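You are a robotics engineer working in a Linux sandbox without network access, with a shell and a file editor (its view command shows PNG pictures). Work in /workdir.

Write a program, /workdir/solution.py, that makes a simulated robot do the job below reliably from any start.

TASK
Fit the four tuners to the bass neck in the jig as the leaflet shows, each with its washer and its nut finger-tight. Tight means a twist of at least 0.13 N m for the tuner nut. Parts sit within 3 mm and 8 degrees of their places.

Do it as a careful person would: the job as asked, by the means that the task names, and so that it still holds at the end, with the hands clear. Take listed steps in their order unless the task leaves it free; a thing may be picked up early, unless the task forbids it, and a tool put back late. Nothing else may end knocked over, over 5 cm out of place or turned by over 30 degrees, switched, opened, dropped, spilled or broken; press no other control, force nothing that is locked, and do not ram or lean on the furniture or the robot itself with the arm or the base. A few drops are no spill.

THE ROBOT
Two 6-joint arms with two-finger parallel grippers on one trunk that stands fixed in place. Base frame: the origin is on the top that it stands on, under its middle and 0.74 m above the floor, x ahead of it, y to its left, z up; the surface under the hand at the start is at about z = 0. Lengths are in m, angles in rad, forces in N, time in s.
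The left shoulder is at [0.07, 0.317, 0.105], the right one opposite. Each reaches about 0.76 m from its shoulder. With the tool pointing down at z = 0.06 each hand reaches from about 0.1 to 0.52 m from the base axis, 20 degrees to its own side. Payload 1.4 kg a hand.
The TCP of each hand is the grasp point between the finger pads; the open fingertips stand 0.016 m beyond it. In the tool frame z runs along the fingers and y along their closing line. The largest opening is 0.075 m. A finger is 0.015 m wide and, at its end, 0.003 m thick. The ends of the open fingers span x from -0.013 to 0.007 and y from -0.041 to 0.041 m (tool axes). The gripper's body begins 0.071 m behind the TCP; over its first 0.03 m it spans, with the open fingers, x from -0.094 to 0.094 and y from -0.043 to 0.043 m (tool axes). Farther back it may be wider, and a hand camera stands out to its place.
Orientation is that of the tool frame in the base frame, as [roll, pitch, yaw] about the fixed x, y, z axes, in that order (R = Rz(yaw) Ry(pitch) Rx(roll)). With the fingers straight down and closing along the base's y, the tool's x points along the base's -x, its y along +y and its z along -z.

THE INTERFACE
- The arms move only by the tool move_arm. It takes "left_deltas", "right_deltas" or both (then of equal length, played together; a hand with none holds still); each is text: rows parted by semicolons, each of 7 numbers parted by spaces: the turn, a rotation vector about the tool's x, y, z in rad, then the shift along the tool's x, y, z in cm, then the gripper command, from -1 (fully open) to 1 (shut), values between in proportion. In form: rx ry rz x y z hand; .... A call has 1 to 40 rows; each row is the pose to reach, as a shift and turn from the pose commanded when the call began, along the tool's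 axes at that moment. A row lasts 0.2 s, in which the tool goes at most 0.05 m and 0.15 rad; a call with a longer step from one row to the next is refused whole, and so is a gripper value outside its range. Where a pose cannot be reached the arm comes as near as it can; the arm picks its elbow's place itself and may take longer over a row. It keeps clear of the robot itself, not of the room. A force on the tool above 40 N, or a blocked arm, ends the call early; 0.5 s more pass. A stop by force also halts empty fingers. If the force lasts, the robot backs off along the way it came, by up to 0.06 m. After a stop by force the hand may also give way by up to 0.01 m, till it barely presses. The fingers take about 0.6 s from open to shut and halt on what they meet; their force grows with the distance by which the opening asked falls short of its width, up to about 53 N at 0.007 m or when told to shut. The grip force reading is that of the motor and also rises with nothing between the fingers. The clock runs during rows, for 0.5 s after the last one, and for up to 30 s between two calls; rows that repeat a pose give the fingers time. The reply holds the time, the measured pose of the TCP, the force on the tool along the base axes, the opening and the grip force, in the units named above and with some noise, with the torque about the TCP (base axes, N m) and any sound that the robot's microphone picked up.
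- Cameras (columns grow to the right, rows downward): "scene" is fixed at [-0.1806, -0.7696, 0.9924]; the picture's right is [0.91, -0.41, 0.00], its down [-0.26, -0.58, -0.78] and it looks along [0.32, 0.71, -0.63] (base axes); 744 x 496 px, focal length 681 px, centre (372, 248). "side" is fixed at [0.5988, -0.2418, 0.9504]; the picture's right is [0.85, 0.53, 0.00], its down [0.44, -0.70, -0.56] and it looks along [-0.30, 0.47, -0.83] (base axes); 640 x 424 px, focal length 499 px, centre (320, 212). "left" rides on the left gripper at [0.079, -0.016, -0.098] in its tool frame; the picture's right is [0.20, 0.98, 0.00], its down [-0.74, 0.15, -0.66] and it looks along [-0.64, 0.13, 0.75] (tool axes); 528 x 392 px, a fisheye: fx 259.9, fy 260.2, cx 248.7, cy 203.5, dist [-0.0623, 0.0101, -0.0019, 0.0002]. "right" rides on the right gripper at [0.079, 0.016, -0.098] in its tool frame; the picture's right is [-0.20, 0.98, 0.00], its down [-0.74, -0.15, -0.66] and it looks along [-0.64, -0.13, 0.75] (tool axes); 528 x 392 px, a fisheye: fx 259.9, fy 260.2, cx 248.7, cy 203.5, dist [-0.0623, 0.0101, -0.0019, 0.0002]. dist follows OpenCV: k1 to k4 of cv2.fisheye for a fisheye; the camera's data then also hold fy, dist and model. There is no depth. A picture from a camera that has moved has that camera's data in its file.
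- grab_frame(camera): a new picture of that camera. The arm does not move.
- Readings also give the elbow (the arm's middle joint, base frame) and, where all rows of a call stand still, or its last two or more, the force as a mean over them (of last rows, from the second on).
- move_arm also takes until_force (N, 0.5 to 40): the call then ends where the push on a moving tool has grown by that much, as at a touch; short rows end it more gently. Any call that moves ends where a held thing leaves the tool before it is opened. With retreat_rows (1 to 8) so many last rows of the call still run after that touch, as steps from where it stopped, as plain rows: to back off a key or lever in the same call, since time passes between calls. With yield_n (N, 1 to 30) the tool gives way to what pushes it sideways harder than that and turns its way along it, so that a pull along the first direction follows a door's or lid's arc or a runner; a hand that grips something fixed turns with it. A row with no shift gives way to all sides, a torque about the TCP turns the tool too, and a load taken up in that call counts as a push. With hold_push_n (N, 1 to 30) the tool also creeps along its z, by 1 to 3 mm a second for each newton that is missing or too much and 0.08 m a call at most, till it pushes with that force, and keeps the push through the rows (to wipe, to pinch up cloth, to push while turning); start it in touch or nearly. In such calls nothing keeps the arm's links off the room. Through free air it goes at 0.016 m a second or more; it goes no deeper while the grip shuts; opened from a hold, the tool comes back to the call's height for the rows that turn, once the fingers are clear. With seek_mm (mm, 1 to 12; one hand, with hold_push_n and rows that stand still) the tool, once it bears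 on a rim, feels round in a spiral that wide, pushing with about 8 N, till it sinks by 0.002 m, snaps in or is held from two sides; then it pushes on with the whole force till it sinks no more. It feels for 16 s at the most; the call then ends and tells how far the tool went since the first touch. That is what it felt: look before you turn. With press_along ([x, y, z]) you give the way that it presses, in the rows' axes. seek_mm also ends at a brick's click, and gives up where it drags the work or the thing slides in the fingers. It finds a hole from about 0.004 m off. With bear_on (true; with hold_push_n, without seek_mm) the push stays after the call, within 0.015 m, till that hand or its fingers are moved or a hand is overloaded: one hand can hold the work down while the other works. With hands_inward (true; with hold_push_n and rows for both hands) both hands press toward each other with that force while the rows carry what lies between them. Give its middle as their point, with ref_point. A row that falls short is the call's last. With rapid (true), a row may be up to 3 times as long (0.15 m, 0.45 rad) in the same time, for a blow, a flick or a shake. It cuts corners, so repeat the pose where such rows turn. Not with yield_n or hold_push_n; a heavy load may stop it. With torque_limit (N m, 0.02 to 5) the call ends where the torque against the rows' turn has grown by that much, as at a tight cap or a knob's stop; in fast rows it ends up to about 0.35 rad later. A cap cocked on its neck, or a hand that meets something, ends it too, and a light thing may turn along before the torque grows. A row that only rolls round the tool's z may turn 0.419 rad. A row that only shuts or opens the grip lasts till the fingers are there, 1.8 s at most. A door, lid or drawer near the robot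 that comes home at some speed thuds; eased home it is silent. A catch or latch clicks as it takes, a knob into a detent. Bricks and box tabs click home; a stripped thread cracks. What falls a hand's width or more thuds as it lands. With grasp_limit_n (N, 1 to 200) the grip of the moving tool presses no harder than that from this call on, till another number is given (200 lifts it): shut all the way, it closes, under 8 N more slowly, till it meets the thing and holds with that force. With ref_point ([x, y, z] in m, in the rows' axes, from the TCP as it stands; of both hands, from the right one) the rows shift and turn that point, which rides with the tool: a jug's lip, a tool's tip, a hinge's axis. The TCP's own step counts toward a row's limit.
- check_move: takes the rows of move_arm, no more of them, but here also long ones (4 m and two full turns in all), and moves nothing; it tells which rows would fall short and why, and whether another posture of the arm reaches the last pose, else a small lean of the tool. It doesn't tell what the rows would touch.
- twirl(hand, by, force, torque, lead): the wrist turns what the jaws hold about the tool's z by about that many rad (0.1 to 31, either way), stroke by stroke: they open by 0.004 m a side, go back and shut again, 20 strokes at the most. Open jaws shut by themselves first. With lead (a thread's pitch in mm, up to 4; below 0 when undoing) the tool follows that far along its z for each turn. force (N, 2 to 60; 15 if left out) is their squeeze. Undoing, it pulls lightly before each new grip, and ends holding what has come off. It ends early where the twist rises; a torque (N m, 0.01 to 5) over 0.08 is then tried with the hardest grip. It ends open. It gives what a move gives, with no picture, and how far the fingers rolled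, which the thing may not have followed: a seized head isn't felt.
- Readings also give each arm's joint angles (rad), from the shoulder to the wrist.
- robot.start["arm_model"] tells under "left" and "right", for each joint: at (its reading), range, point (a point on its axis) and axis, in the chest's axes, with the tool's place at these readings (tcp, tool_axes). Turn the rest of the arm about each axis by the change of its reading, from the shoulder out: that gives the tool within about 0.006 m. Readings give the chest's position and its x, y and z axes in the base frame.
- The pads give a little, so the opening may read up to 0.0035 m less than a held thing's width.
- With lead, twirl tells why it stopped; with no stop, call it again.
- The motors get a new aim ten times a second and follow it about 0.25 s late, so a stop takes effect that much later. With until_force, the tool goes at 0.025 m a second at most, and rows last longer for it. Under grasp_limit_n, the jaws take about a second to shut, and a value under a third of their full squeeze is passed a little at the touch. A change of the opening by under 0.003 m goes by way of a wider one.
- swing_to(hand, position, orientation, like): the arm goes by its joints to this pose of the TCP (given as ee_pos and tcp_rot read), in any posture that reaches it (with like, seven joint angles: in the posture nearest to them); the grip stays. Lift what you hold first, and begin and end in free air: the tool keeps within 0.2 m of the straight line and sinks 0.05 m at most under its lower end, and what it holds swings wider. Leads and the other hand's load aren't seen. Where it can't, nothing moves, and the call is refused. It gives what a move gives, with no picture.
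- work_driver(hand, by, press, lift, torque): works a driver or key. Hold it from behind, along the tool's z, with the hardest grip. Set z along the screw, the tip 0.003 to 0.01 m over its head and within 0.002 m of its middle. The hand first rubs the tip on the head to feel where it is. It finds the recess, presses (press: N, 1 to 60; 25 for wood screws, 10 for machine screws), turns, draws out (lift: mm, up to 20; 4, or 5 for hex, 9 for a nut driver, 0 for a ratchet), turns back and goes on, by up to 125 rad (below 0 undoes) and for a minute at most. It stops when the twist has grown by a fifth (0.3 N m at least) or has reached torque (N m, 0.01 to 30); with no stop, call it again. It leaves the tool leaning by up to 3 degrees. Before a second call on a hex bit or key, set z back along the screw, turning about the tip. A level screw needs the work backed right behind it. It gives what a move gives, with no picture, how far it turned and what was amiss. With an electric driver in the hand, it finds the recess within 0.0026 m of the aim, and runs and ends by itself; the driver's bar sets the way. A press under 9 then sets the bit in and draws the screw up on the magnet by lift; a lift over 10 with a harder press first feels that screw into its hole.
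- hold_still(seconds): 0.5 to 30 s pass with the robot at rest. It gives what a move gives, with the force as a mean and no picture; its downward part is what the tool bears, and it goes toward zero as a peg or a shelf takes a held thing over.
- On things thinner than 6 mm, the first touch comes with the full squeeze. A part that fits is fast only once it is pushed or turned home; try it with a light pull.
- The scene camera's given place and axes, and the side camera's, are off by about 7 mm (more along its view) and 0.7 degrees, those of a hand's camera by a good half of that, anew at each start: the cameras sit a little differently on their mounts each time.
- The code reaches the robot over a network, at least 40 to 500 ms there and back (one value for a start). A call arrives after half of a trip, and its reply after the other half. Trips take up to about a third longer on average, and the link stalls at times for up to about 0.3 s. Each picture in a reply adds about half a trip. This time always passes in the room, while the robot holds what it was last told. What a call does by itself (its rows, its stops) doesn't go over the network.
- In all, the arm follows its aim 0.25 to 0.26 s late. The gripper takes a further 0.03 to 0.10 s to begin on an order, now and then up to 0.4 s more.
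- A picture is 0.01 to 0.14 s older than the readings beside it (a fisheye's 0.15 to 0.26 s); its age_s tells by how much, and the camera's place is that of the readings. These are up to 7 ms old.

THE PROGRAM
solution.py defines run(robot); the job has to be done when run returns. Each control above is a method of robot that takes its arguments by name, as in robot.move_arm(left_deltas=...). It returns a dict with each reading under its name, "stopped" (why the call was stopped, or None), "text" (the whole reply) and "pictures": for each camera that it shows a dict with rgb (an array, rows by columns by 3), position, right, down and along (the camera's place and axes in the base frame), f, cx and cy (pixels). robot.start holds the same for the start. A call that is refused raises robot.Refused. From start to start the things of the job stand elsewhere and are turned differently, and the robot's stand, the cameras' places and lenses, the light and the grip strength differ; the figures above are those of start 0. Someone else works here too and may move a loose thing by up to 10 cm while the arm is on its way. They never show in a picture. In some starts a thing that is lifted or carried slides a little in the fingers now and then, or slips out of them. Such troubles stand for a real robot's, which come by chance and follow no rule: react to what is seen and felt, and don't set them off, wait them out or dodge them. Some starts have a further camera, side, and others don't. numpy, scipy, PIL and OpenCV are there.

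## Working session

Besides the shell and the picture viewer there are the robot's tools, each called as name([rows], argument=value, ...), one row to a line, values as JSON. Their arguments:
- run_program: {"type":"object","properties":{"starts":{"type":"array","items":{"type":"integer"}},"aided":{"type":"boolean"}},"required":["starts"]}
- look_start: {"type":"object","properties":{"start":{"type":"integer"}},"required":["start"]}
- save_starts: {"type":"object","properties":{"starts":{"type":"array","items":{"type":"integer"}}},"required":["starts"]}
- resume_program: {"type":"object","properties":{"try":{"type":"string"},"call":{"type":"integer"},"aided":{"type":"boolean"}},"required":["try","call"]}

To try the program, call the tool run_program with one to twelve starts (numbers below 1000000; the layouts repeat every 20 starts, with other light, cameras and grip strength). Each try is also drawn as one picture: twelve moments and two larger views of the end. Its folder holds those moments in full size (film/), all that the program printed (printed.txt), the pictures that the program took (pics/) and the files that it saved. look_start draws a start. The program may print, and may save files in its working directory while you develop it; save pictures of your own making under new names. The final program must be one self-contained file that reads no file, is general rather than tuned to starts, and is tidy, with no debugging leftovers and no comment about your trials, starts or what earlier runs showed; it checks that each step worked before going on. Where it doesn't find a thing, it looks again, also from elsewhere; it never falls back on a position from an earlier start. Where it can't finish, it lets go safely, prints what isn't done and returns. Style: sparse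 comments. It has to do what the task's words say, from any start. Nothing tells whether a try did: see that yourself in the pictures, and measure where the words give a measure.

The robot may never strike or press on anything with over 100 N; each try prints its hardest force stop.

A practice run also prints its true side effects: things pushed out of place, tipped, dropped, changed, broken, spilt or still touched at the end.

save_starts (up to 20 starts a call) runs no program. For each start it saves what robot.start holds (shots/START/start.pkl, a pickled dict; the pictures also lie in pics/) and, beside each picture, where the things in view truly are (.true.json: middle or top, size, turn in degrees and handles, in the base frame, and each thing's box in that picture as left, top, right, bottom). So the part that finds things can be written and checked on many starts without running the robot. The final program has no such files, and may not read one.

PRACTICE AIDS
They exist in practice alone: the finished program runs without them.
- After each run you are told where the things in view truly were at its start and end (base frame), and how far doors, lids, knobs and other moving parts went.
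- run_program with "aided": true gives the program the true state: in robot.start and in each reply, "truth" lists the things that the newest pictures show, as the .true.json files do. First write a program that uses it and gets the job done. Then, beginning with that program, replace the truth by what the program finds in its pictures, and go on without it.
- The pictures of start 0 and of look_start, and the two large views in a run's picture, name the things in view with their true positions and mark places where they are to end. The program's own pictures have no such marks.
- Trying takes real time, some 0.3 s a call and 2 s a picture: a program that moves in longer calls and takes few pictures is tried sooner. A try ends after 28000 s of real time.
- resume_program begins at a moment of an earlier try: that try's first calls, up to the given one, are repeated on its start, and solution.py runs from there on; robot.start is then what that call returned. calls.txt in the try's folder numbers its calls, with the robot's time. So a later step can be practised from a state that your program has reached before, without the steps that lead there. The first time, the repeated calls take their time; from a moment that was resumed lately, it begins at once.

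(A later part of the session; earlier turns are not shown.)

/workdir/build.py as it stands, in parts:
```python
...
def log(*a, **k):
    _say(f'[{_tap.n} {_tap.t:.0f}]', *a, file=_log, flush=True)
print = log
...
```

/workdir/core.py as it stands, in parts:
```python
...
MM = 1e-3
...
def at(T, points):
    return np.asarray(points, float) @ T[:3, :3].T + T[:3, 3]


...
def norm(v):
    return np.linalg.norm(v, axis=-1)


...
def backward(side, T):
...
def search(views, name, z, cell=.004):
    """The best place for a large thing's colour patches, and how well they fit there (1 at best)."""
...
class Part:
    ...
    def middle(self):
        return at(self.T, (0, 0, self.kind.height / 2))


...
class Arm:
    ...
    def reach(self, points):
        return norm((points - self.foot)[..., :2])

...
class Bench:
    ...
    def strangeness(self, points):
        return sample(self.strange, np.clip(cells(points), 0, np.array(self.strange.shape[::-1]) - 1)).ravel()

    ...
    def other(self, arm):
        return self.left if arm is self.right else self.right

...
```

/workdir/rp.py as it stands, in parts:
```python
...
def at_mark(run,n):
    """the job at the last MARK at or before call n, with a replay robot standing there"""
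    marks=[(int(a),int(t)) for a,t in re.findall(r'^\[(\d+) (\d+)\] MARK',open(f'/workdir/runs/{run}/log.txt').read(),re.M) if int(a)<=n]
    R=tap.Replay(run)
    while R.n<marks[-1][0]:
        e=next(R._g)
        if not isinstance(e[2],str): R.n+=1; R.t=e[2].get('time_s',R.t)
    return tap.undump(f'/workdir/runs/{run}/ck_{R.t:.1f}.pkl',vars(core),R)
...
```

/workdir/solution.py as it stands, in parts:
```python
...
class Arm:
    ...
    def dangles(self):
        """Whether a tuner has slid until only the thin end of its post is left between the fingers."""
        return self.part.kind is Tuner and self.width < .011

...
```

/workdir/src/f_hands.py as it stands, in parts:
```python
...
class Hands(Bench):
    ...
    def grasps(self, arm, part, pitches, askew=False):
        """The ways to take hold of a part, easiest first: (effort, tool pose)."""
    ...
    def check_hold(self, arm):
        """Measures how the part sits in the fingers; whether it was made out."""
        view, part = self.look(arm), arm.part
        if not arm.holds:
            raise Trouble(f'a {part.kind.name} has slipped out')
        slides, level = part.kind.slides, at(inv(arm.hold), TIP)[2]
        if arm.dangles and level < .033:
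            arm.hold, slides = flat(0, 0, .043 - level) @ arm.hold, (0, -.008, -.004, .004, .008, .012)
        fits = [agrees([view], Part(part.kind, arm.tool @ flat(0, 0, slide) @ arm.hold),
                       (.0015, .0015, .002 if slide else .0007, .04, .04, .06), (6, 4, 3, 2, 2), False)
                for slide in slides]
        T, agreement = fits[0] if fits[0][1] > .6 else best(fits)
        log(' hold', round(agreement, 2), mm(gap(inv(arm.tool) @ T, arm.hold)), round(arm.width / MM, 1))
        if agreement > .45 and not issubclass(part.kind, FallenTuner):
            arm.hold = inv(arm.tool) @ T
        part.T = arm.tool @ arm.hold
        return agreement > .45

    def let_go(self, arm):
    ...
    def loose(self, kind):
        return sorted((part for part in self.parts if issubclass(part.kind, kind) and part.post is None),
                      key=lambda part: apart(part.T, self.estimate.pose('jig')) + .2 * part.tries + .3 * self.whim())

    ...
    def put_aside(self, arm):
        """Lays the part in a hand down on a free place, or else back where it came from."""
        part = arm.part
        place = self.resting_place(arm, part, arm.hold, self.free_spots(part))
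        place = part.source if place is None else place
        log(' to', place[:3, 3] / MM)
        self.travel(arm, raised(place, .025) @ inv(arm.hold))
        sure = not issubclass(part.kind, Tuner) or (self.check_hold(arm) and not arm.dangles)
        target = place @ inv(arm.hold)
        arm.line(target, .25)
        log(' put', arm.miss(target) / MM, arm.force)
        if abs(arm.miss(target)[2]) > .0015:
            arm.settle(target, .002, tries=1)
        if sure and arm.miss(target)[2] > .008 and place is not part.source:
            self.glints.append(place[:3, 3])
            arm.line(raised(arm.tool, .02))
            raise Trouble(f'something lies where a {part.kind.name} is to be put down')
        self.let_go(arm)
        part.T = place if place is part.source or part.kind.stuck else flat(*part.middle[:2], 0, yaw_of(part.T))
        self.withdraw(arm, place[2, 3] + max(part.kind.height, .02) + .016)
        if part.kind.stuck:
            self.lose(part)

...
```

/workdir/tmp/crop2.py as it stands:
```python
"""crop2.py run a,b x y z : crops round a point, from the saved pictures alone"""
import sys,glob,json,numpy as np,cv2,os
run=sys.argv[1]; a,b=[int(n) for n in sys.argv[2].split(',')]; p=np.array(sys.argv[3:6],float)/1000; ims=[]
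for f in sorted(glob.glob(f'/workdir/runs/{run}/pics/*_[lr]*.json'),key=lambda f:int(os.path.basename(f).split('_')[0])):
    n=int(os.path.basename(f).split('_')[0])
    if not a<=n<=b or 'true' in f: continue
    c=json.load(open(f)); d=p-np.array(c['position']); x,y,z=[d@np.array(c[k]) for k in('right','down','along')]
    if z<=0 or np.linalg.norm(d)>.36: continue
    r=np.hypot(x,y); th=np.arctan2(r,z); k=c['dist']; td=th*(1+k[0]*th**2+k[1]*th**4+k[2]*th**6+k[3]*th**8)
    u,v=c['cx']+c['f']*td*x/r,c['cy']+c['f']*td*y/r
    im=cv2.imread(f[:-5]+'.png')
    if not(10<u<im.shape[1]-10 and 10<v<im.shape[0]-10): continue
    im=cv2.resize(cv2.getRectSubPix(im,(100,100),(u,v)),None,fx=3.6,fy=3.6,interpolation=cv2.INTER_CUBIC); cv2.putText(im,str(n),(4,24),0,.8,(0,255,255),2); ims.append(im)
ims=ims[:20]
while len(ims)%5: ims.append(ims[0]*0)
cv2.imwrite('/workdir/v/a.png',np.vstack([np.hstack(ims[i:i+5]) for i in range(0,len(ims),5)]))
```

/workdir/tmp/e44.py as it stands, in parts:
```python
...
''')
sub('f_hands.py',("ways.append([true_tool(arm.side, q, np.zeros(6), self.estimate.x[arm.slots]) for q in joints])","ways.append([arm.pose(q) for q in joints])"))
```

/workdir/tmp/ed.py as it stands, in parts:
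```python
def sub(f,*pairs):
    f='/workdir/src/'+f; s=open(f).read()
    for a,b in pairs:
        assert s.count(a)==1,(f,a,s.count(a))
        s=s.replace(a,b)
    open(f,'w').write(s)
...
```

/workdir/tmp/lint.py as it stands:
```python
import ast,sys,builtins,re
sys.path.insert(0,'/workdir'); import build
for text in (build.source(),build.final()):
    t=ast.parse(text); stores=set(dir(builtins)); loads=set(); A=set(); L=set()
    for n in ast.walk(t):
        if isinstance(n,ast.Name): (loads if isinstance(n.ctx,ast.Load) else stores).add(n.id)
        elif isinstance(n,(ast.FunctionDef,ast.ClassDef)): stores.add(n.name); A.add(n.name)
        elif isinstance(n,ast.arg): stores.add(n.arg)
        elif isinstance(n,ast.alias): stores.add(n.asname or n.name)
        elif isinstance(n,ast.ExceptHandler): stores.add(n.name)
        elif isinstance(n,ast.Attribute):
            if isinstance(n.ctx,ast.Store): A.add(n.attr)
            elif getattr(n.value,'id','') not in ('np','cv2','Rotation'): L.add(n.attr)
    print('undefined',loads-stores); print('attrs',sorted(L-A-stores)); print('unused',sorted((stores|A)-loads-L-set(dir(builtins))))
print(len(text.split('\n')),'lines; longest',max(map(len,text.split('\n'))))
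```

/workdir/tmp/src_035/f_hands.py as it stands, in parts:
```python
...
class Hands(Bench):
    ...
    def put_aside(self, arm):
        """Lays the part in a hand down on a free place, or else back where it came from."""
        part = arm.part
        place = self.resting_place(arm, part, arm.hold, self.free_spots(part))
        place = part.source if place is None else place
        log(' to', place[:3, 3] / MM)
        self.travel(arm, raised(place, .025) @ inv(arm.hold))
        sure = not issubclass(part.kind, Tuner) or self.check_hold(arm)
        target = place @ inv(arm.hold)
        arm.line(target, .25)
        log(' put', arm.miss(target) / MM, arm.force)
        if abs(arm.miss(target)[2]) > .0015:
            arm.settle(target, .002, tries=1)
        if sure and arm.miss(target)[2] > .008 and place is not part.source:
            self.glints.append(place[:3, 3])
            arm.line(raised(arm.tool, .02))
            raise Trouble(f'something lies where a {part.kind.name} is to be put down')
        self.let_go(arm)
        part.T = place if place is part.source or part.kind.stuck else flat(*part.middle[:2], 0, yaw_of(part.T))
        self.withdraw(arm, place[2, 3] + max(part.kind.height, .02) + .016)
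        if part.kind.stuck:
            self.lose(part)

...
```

run_program(starts=[110,104])

```text
start 110: the program ran to its end; ended at 172 s after 86 calls; force stops 0; side effects: none; picture: runs/039_start110/film.png
truly, at the start (base frame, m): bass neck middle [0.421, 0.026, 0.016], turned -92.0 degrees; bass tuner middle [0.345, 0.431, 0.027], turned 99.0 degrees; tuner washer middle [0.288, 0.125, 0.016], turned 90.0 degrees; bass tuner middle [0.308, 0.329, 0.027], turned -89.0 degrees; tuner washer middle [0.288, 0.085, 0.016], turned 90.0 degrees; bass tuner middle [0.169, 0.358, 0.027], turned -79.0 degrees; tuner washer middle [0.288, 0.045, 0.016], turned 90.0 degrees; bass tuner middle [0.315, 0.187, 0.027], turned -90.0 degrees; tuner washer middle [0.288, 0.005, 0.016], turned 90.0 degrees; tuner nut middle [0.288, -0.06, 0.004], turned 91.0 degrees; tuner nut middle [0.242, 0.177, 0.004], turned -164.0 degrees; tuner nut middle [0.202, 0.248, 0.014], turned 19.0 degrees; tuner nut middle [0.205, -0.018, 0.014], turned 12.0 degrees; scrap tray middle [0.342, -0.345, 0.016], turned -90.0 degrees; blown tube middle [0.197, -0.355, 0.052], turned -90.0 degrees; thumb nut middle [0.247, -0.454, 0.067], turned -90.0 degrees
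truly, at the end (base frame, m): bass neck middle [0.421, 0.026, 0.016], turned -92.0 degrees; bass tuner middle [0.345, 0.431, 0.027], turned 99.0 degrees; tuner washer middle [0.288, 0.125, 0.016], turned 90.0 degrees; bass tuner middle [0.139, 0.089, 0.027], turned -149.0 degrees; tuner washer middle [0.288, 0.085, 0.016], turned 90.0 degrees; bass tuner middle [0.169, 0.358, 0.027], turned -79.0 degrees; tuner washer middle [0.288, 0.045, 0.016], turned 90.0 degrees; bass tuner middle [0.331, -0.074, 0.027], turned 154.0 degrees; tuner washer middle [0.288, 0.005, 0.016], turned 90.0 degrees; tuner nut middle [0.337, -0.132, 0.004], turned 72.0 degrees; tuner nut middle [0.242, 0.177, 0.004], turned -164.0 degrees; tuner nut middle [0.202, 0.248, 0.014], turned 19.0 degrees; tuner nut middle [0.205, -0.018, 0.014], turned 12.0 degrees; scrap tray middle [0.342, -0.345, 0.016], turned -90.0 degrees; blown tube middle [0.197, -0.355, 0.052], turned -90.0 degrees; thumb nut middle [0.247, -0.454, 0.067], turned -90.0 degrees

start 104: the program ran to its end; ended at 165 s after 89 calls; force stops 0; side effects: none; picture: runs/039_start104/film.png
truly, at the start (base frame, m): bass neck middle [0.374, 0.028, 0.016], turned -90.0 degrees; bass tuner middle [0.293, 0.413, 0.027], turned 12.0 degrees; tuner washer middle [0.224, 0.115, 0.016], turned 96.0 degrees; bass tuner middle [0.265, 0.318, 0.027], turned -56.0 degrees; tuner washer middle [0.228, 0.076, 0.016], turned 96.0 degrees; bass tuner middle [0.249, 0.249, 0.027], turned -91.0 degrees; tuner washer middle [0.233, 0.036, 0.016], turned 96.0 degrees; bass tuner middle [0.252, 0.19, 0.027], turned -102.0 degrees; tuner washer middle [0.237, -0.004, 0.016], turned 96.0 degrees; tuner nut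 middle [0.293, -0.02, 0.008], turned 6.0 degrees; tuner nut middle [0.148, 0.202, 0.014], turned 137.0 degrees; tuner nut middle [0.171, 0.083, 0.014], turned -68.0 degrees; tuner nut middle [0.159, -0.028, 0.014], turned -171.0 degrees; scrap tray middle [0.292, -0.345, 0.016], turned -90.0 degrees; thumb nut middle [0.197, -0.454, 0.067], turned -90.0 degrees; bass neck leaflet middle [0.541, 0.069, 0.133], turned -90.0 degrees
truly, at the end (base frame, m): bass neck middle [0.374, 0.028, 0.016], turned -90.0 degrees; bass tuner middle [0.293, 0.413, 0.027], turned 12.0 degrees; tuner washer middle [0.224, 0.115, 0.016], turned 96.0 degrees; bass tuner middle [0.215, 0.382, 0.027], turned -45.0 degrees; tuner washer middle [0.228, 0.076, 0.016], turned 96.0 degrees; bass tuner middle [0.285, -0.063, 0.027], turned -108.0 degrees; tuner washer middle [0.233, 0.036, 0.016], turned 96.0 degrees; bass tuner middle [0.322, -0.011, 0.027], turned -168.0 degrees; tuner washer middle [0.237, -0.004, 0.016], turned 96.0 degrees; tuner nut middle [0.293, -0.02, 0.008], turned 6.0 degrees; tuner nut middle [0.148, 0.202, 0.014], turned 137.0 degrees; tuner nut middle [0.171, 0.083, 0.014], turned -68.0 degrees; tuner nut middle [0.29, -0.132, 0.004], turned 133.0 degrees; scrap tray middle [0.292, -0.345, 0.016], turned -90.0 degrees; blown tube middle [0.147, -0.355, 0.052], turned -90.0 degrees; thumb nut middle [0.197, -0.454, 0.067], turned -90.0 degrees
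```

```bash
cd /workdir; for s in 110 104; do echo == $s; grep -v "look\|carry" runs/039_start$s/log.txt | cut -c1-210; done
```

```text
== 110
[5 10] right jig [ 200. -136.] 0.68
[11 18] neck [ 403.6 -183.1] 0.97
[11 18] board [306.1  47.3] 0.99
[22 38] left jig [ 188. -156.] 0.77
[32 53] TEST across
[33 68] cramped True
[33 68] hook trouble a place is out of reach [False, False] [ 305.2 -303.5  200.1]
[33 68] recovered [ 305.2 -303.5  200.1]
[33 68] TEST park
[33 68] no trouble
[33 68] TEST dangle
[35 72]  confirm tuner 0.84 [-0.5 -0.3 -0.   0.   0.  -0.1]
[36 75]  down [ 1.8 -1.1  1.3] [0.7 0.1 0.5]
[37 76]  grip tuner 13.0 [ 1.9 -0.7  0.7] [-0.1  0.2  2.1]
[39 78]  hold 0.75 [-1.4  0.3 -0.2  0.3  0.1 -0.4] 13.0
[44 87] staged slide 0.018 9.5
[45 87]  hold 0.88 [-1.1  0.3 -0.4  1.2  0.2  0.6] 9.5
[45 87] level 42.59462961941995
[45 87]  to [340. -80.   0.]
[47 93]  hold 0.82 [ 0.4  0.4 -0.1  1.2 -0.2 -0.1] 9.5
[48 95]  put [ 1.5  0.3 -0.5] [ 3.2 -3.   1.7]
[51 98]  confirm tuner 0.88 [ 1.8  2.9 -0.  -0.  -0.   0.1]
[51 98] no trouble
[51 98] TEST dangle
[53 106]  confirm tuner 0.87 [ 0.3  0.1  0.   0.  -0.  -0.6]
[54 109]  down [ 1.4  1.4 -0.5] [ 0.2 -0.1  0.7]
[55 110]  grip tuner 12.9 [ 1.1  1.  -0.7] [0.4 0.2 2.1]
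[57 112]  hold 0.85 [ 0.6 -0.3  0.1  0.1 -0.3 -0.1] 12.9
[62 120] staged slide 0.027 9.7
[63 120]  hold 0.83 [ 1.8 -0.2  0.4 -1.7  3.2 -0.1] 9.7
[63 120] level 43.51452440707343
[63 120]  to [130. 100.   0.]
[65 125]  hold 0.89 [ 0.6 -0.4  0.1 -0.7  0.5 -0.3] 9.7
[66 128]  put [ 1.4 -0.7  6.7] [-0.5 -0.6  7.7]
[67 132]  settle [ 1.3 -0.2  6.6] [-0.2 -2.  -2.5  4.   1.8 -0.8]
[70 134]  confirm tuner 0.86 [ 2.3 -1.   0.  -0.  -0.  -0.2]
[70 134] no trouble
[70 134] TEST loaded
[74 146]  confirm nut 0.94 [ 0.  -0.5  0.   0.  -0.  -0.2]
[75 148]  down [ 0.9 -0.4  1.3] [0.1 0.3 1.2]
[76 152]  settle [ 0.   0.2 -0.5] [ 0.   2.1  2.  -1.  -0.1  0.2]
[77 153]  grip nut 18.3 [ 0.3 -0.1 -0.4] [ 0.1 -0.1 -0.3]
[79 155]  hold 0.6 [-1.  -0.3  1.8  0.3  0.4 -0.4] 18.3
[79 155] hook trouble a place is out of reach [False, False] [283.6 -76.9  33.5]
[79 155]  to [ 330. -150.    0.]
[81 160]  put [0.8 0.2 1.6] [-0.8  0.3  1.2]
[82 164]  settle [-0.4  0.2 -0.5] [ 0.4  1.8  2.4 -0.9  0.5  0.9]
[85 169] recovered [ 328.6 -149.7  102.3]
[85 169] TEST park
[86 172] no trouble
[86 172] END
== 104
[5 8] right jig [ 148. -116.] 0.42
[11 16] neck [ 361.9 -162.4] 0.8
[11 16] board [245.4  59. ] 0.92
[22 33] left jig [ 136. -128.] 0.68
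[32 44] TEST across
[33 63] cramped True
[34 68] ['right hand out of reach, approached as far as the arm can: row 21 (row 21: the arm would meet the other arm; short by 0.025 m and 0.035 rad)'] [0.2 1.1 1.4]
[34 68] hook trouble the right arm stopped: out of reach [True, False] [204.8 241.2 107.2]
[36 72] recovered [223.5 163.9  99.5]
[36 72] TEST park
[38 77] no trouble
[38 77] TEST dangle
[41 82]  confirm tuner 0.91 [ 0.3  0.1 -0.   0.   0.   0.2]
[42 84]  down [-0.1 -0.2  1.5] [0.1 0.9 1.6]
[43 85]  grip tuner 12.7 [0.1 0.3 1.5] [ 0.6 -0.1  1.3]
[45 87]  hold 0.73 [-0.6  0.2 -0.2  0.7  0.2  0.8] 12.7
[50 94] staged slide 0.018 9.5
[51 94]  hold 0.75 [ 1.9  0.2  0.3  0.3  0.8 -0.6] 9.5
[51 94] level 43.27668524398433
[51 94]  to [320.  10.   0.]
[53 99]  hold 0.85 [ 0.1  0.2  0.3 -0.1  1.2 -0.3] 9.5
[54 101]  put [-0.3 -1.   0. ] [ 1.4 -3.3  1.6]
[57 104]  confirm tuner 0.8 [-1.9 -0.1  0.  -0.   0.  -1.7]
[57 104] no trouble
[57 104] TEST dangle
[59 110]  confirm tuner 0.89 [ 1.1 -0.1 -0.   0.   0.  -0.6]
[60 112]  down [1.7 0.3 0.4] [-0.6  0.9  1.7]
[61 113]  grip tuner 12.8 [1.4 0.3 0. ] [-0.6 -0.3  2.8]
[63 115]  hold 0.8 [-0.7 -0.3 -0.3 -0.4  0.9  0.7] 12.8
[68 122] staged slide 0.027 9.6
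[69 122]  hold 0.89 [ 0.2 -0.3  6.4 -1.7  0.6 -0.6] 9.6
[69 122] level 49.34149450856219
[69 122]  to [260. -50.   0.]
[71 127]  hold 0.93 [-0.1  0.3 -0.1  0.2  0.1  0.4] 9.6
[72 129]  put [1.1 0.4 0.3] [-0.9  0.8 -0.8]
[75 131]  confirm tuner 0.78 [ 0.6  1.8  0.  -0.   0.   0.5]
[75 131] no trouble
[75 131] TEST loaded
[78 143]  confirm nut 0.96 [ 0.2 -0.3  0.   0.  -0.  -1.1]
[79 145]  down [-0.4  1.7  1.1] [-0.4 -0.6  0.4]
[80 148]  settle [ 0.4 -0.3 -0.2] [-0.1  2.1  1.6  0.   0.2 -1.2]
[81 150]  grip nut 17.9 [-0.   0.  -0.2] [ 0.  -0.3  0.4]
[83 151]  hold 0.51 [ 0.7  0.3  0.1  0.4 -0.8 -0.3] 17.9
[83 151] hook trouble a place is out of reach [False, False] [153.1 -21.1  43.8]
[83 151]  to [ 280.  -130.     0.3]
[85 157]  put [0.2 0.8 0.9] [-0.3 -0.7  1.7]
[88 162] recovered [ 282.1 -129.8  104.6]
[88 162] TEST park
[89 165] no trouble
[89 165] END
```

```bash
cd /workdir; export OMP_NUM_THREADS=1 OPENBLAS_NUM_THREADS=1; python - <<'E'
import sys; sys.path.insert(0,'tmp')
from ed import *
sub('f_hands.py',
("        sure = not issubclass(part.kind, Tuner) or (self.check_hold(arm) and not arm.dangles)\n","        sure = not issubclass(part.kind, Tuner) or self.check_hold(arm)\n"),
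("Measures how the part sits in the fingers; whether it was made out.","Measures how the part sits in the fingers; whether that can be relied on."),
("        return agreement > .45\n","        return agreement > .45 and not arm.dangles\n"))
E
python build.py; cat > tmp/t_opts.py <<'E'
import sys,glob,re; sys.path.insert(0,'/workdir')
from rp import *
seen=set(); new=core.Arm.cramped
def old(self,T):
    camera,hull,across,q=at(T,core.CAMERA),self.hull(T),self.job.other(self).foot,core.backward(self.side,T)
    trunk=(self.foot+across)/2-(.06,0,0)
    beside=self.foot+(.12,.06+(.02+core.UPPER*np.sin(q[1]))*np.sin(self.side*q[0]),0)
    return (self.reach(at(T,-core.TCP))<.148 or (self.reach(camera)<.095 and camera[2]<.2) or (q[1]<0 and beside[1]>core.WALLS and self.job.strangeness(beside[None])[0]>0) or (T[2,3]<.08 and norm((hull-trunk)[:,:2]).min()<.085))
for f in sorted(glob.glob('/workdir/runs/03[24]_*/log.txt')+glob.glob('/workdir/runs/02[45]_*/log.txt'),reverse=True):
    run=f.split('/')[-2]; lay=int(run.split('start')[1])%20
    if lay in seen: continue
    try:
        n=int(re.search(r'^\[(\d+) \d+\] MARK survey',open(f).read(),re.M)[1]); b=at_mark(run,n)
    except Exception as e: print(run,'skip',type(e).__name__); continue
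    seen.add(lay); row=[]
    for part in b.loose(core.Nut)+b.loose(core.Tuner):
        if part.stuck: continue
        r=[]
        for fn in (old,new):
            core.Arm.cramped=fn
            r.append([round(float(min([e for e,T in b.grasps(arm,part,range(-45,46,15),askew=True)],default=9)),1) for arm in b.arms])
        if min(r[1])>min(r[0]) or min(r[1])==9: row.append((part.kind.name,(part.middle[:2]/MM).round(),r))
    print(run,lay,row,flush=True)
E
timeout 280 python tmp/t_opts.py; python tmp/crop2.py 039_start104 20,95 265 318 27;  python - <<'E'
import cv2
im=cv2.imread('/workdir/v/a.png'); cv2.imwrite('/workdir/v/a.png',cv2.resize(im,None,fx=.6,fy=.6))
E
```

```text
034_start93 13 []
034_start89 9 []
032_start99 19 []
032_start90 10 [('tuner', array([154., 353.]), [[9.0, 9.0], [9.0, 9.0]])]
032_start87 7 []
032_start86 6 []
032_start85 5 []
032_start81 1 []
032_start80 0 []
032_start77 17 []
032_start76 16 []
032_start75 15 []
032_start74 14 []
025_start84 4 [('nut', array([150., 208.]), [[0.9, 1.3], [3.1, 1.3]])]
```

View /workdir/v/a.png

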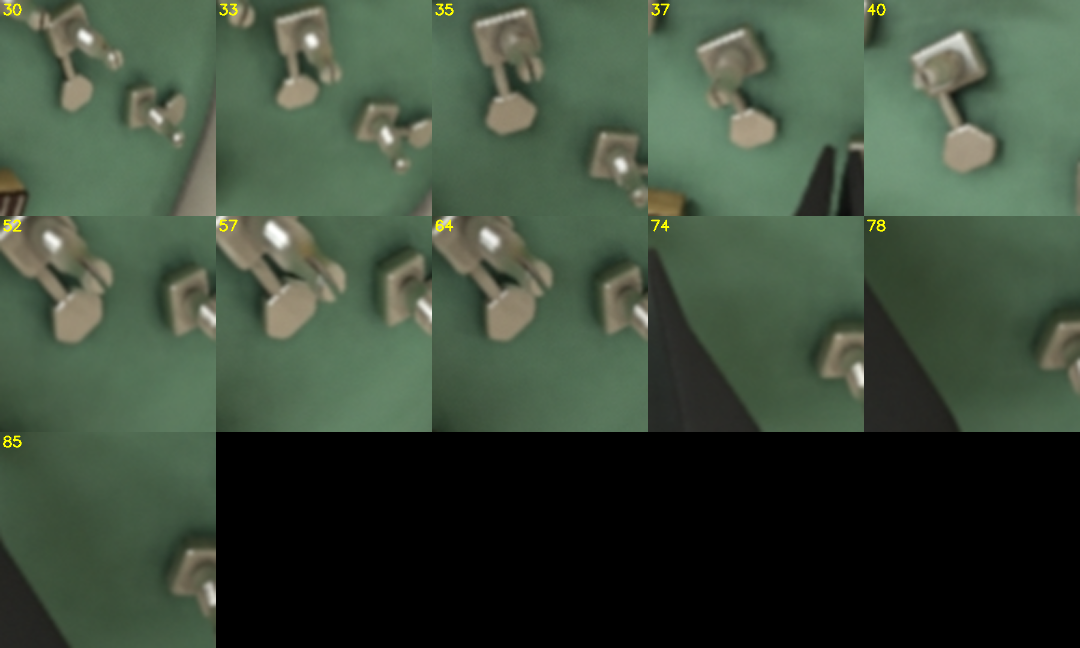

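```bash
cd /workdir; export OMP_NUM_THREADS=1 OPENBLAS_NUM_THREADS=1; python build.py final; python tmp/lint.py | tail -4; cp solution.py tmp/solution_040.py; rm -rf tmp/src_040; cp -r src tmp/src_040; diff tmp/solution_035.py solution.py
```

```text
undefined set()
attrs ['Refused', 'add', 'append', 'argmax', 'as_euler', 'as_matrix', 'as_rotvec', 'astype', 'default_rng', 'get', 'grab_frame', 'items', 'join', 'multivariate_normal', 'pop', 'ravel', 'remove', 'reshape', 'solve', 'sort', 'tolist', 'transpose', 'values']
unused ['_', 'brown', 'rose', 'run']
2096 lines; longest 129
800c800
<         self.offsets, self.adrift = [], False
---
>         self.offsets, self.adrift, self.hemmed = [], False, False
867,868c867,868
<             self.aim = rows[-1]
<             if reply['stopped'] or 'out of reach' in reply['text']:
---
>             self.aim, self.hemmed = rows[-1], 'out of reach' in reply['text']
>             if reply['stopped'] or self.hemmed:
935a936,940
>     @property
>     def dangles(self):
>         """Whether a tuner has slid until only the thin end of its post is left between the fingers."""
>         return self.part.kind is Tuner and self.width < .011
> 
943,945c948,950
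<         """Whether the hand would come too near the arm's own foot or the trunk, or the elbow too near the wall."""
<         camera, trunk = at(T, CAMERA), (self.job.right.foot + self.job.left.foot) / 2 - (.06, 0, 0)
<         q = backward(self.side, T)
---
>         """Whether the hand would come too near the robot itself, or the elbow too near the wall."""
>         camera, hull, across, q = at(T, CAMERA), self.hull(T), self.job.other(self).foot, backward(self.side, T)
>         trunk = (self.foot + across) / 2 - (.06, 0, 0)
949c954,955
<                 or (T[2, 3] < .08 and norm((self.hull(T) - trunk)[:, :2]).min() < .085))
---
>                 or (T[2, 3] < .08 and norm((hull - trunk)[:, :2]).min() < .085)
>                 or (self.side * (across[1] - hull[:, 1])).min() < .06)
1376c1382
<         """Measures how the part sits in the fingers; whether it was made out."""
---
>         """Measures how the part sits in the fingers; whether that can be relied on."""
1379a1386,1388
>         slides, level = part.kind.slides, at(inv(arm.hold), TIP)[2]
>         if arm.dangles and level < .033:
>             arm.hold, slides = flat(0, 0, .043 - level) @ arm.hold, (0, -.008, -.004, .004, .008, .012)
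1382c1391
<                 for slide in part.kind.slides]
---
>                 for slide in slides]
1386,1387d1394
<         elif part.kind is Tuner and arm.width < .011 and at(inv(arm.hold), TIP)[2] < .03:
<             arm.hold = flat(0, 0, .025) @ arm.hold  # only the thin end of its post is left between the fingers
1389c1396
<         return agreement > .45
---
>         return agreement > .45 and not arm.dangles
1401a1409,1416
>     def back_away(self, arm):
>         """Takes a hand that has come up against the robot itself toward the open room on its own side."""
>         if arm.hemmed:
>             with suppress(Stopped):
>                 self.withdraw(arm, .09)
>             way = (arm.foot + (.3, 0, 0) - arm.tool[:3, 3])[:2]
>             arm.line(arm.leaned(flat(*way * .08 / max(norm(way), .08)) @ arm.tool))
> 
2033,2034c2048,2052
<             if arm.holds:
<                 self.return_neck() if part.kind is Neck else self.put_aside(arm)
---
>             if arm.holds and part.kind is Neck:
>                 self.return_neck()
>             elif arm.holds:
>                 self.back_away(arm)
>                 self.put_aside(arm)
2040a2059
>             self.back_away(arm)
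```

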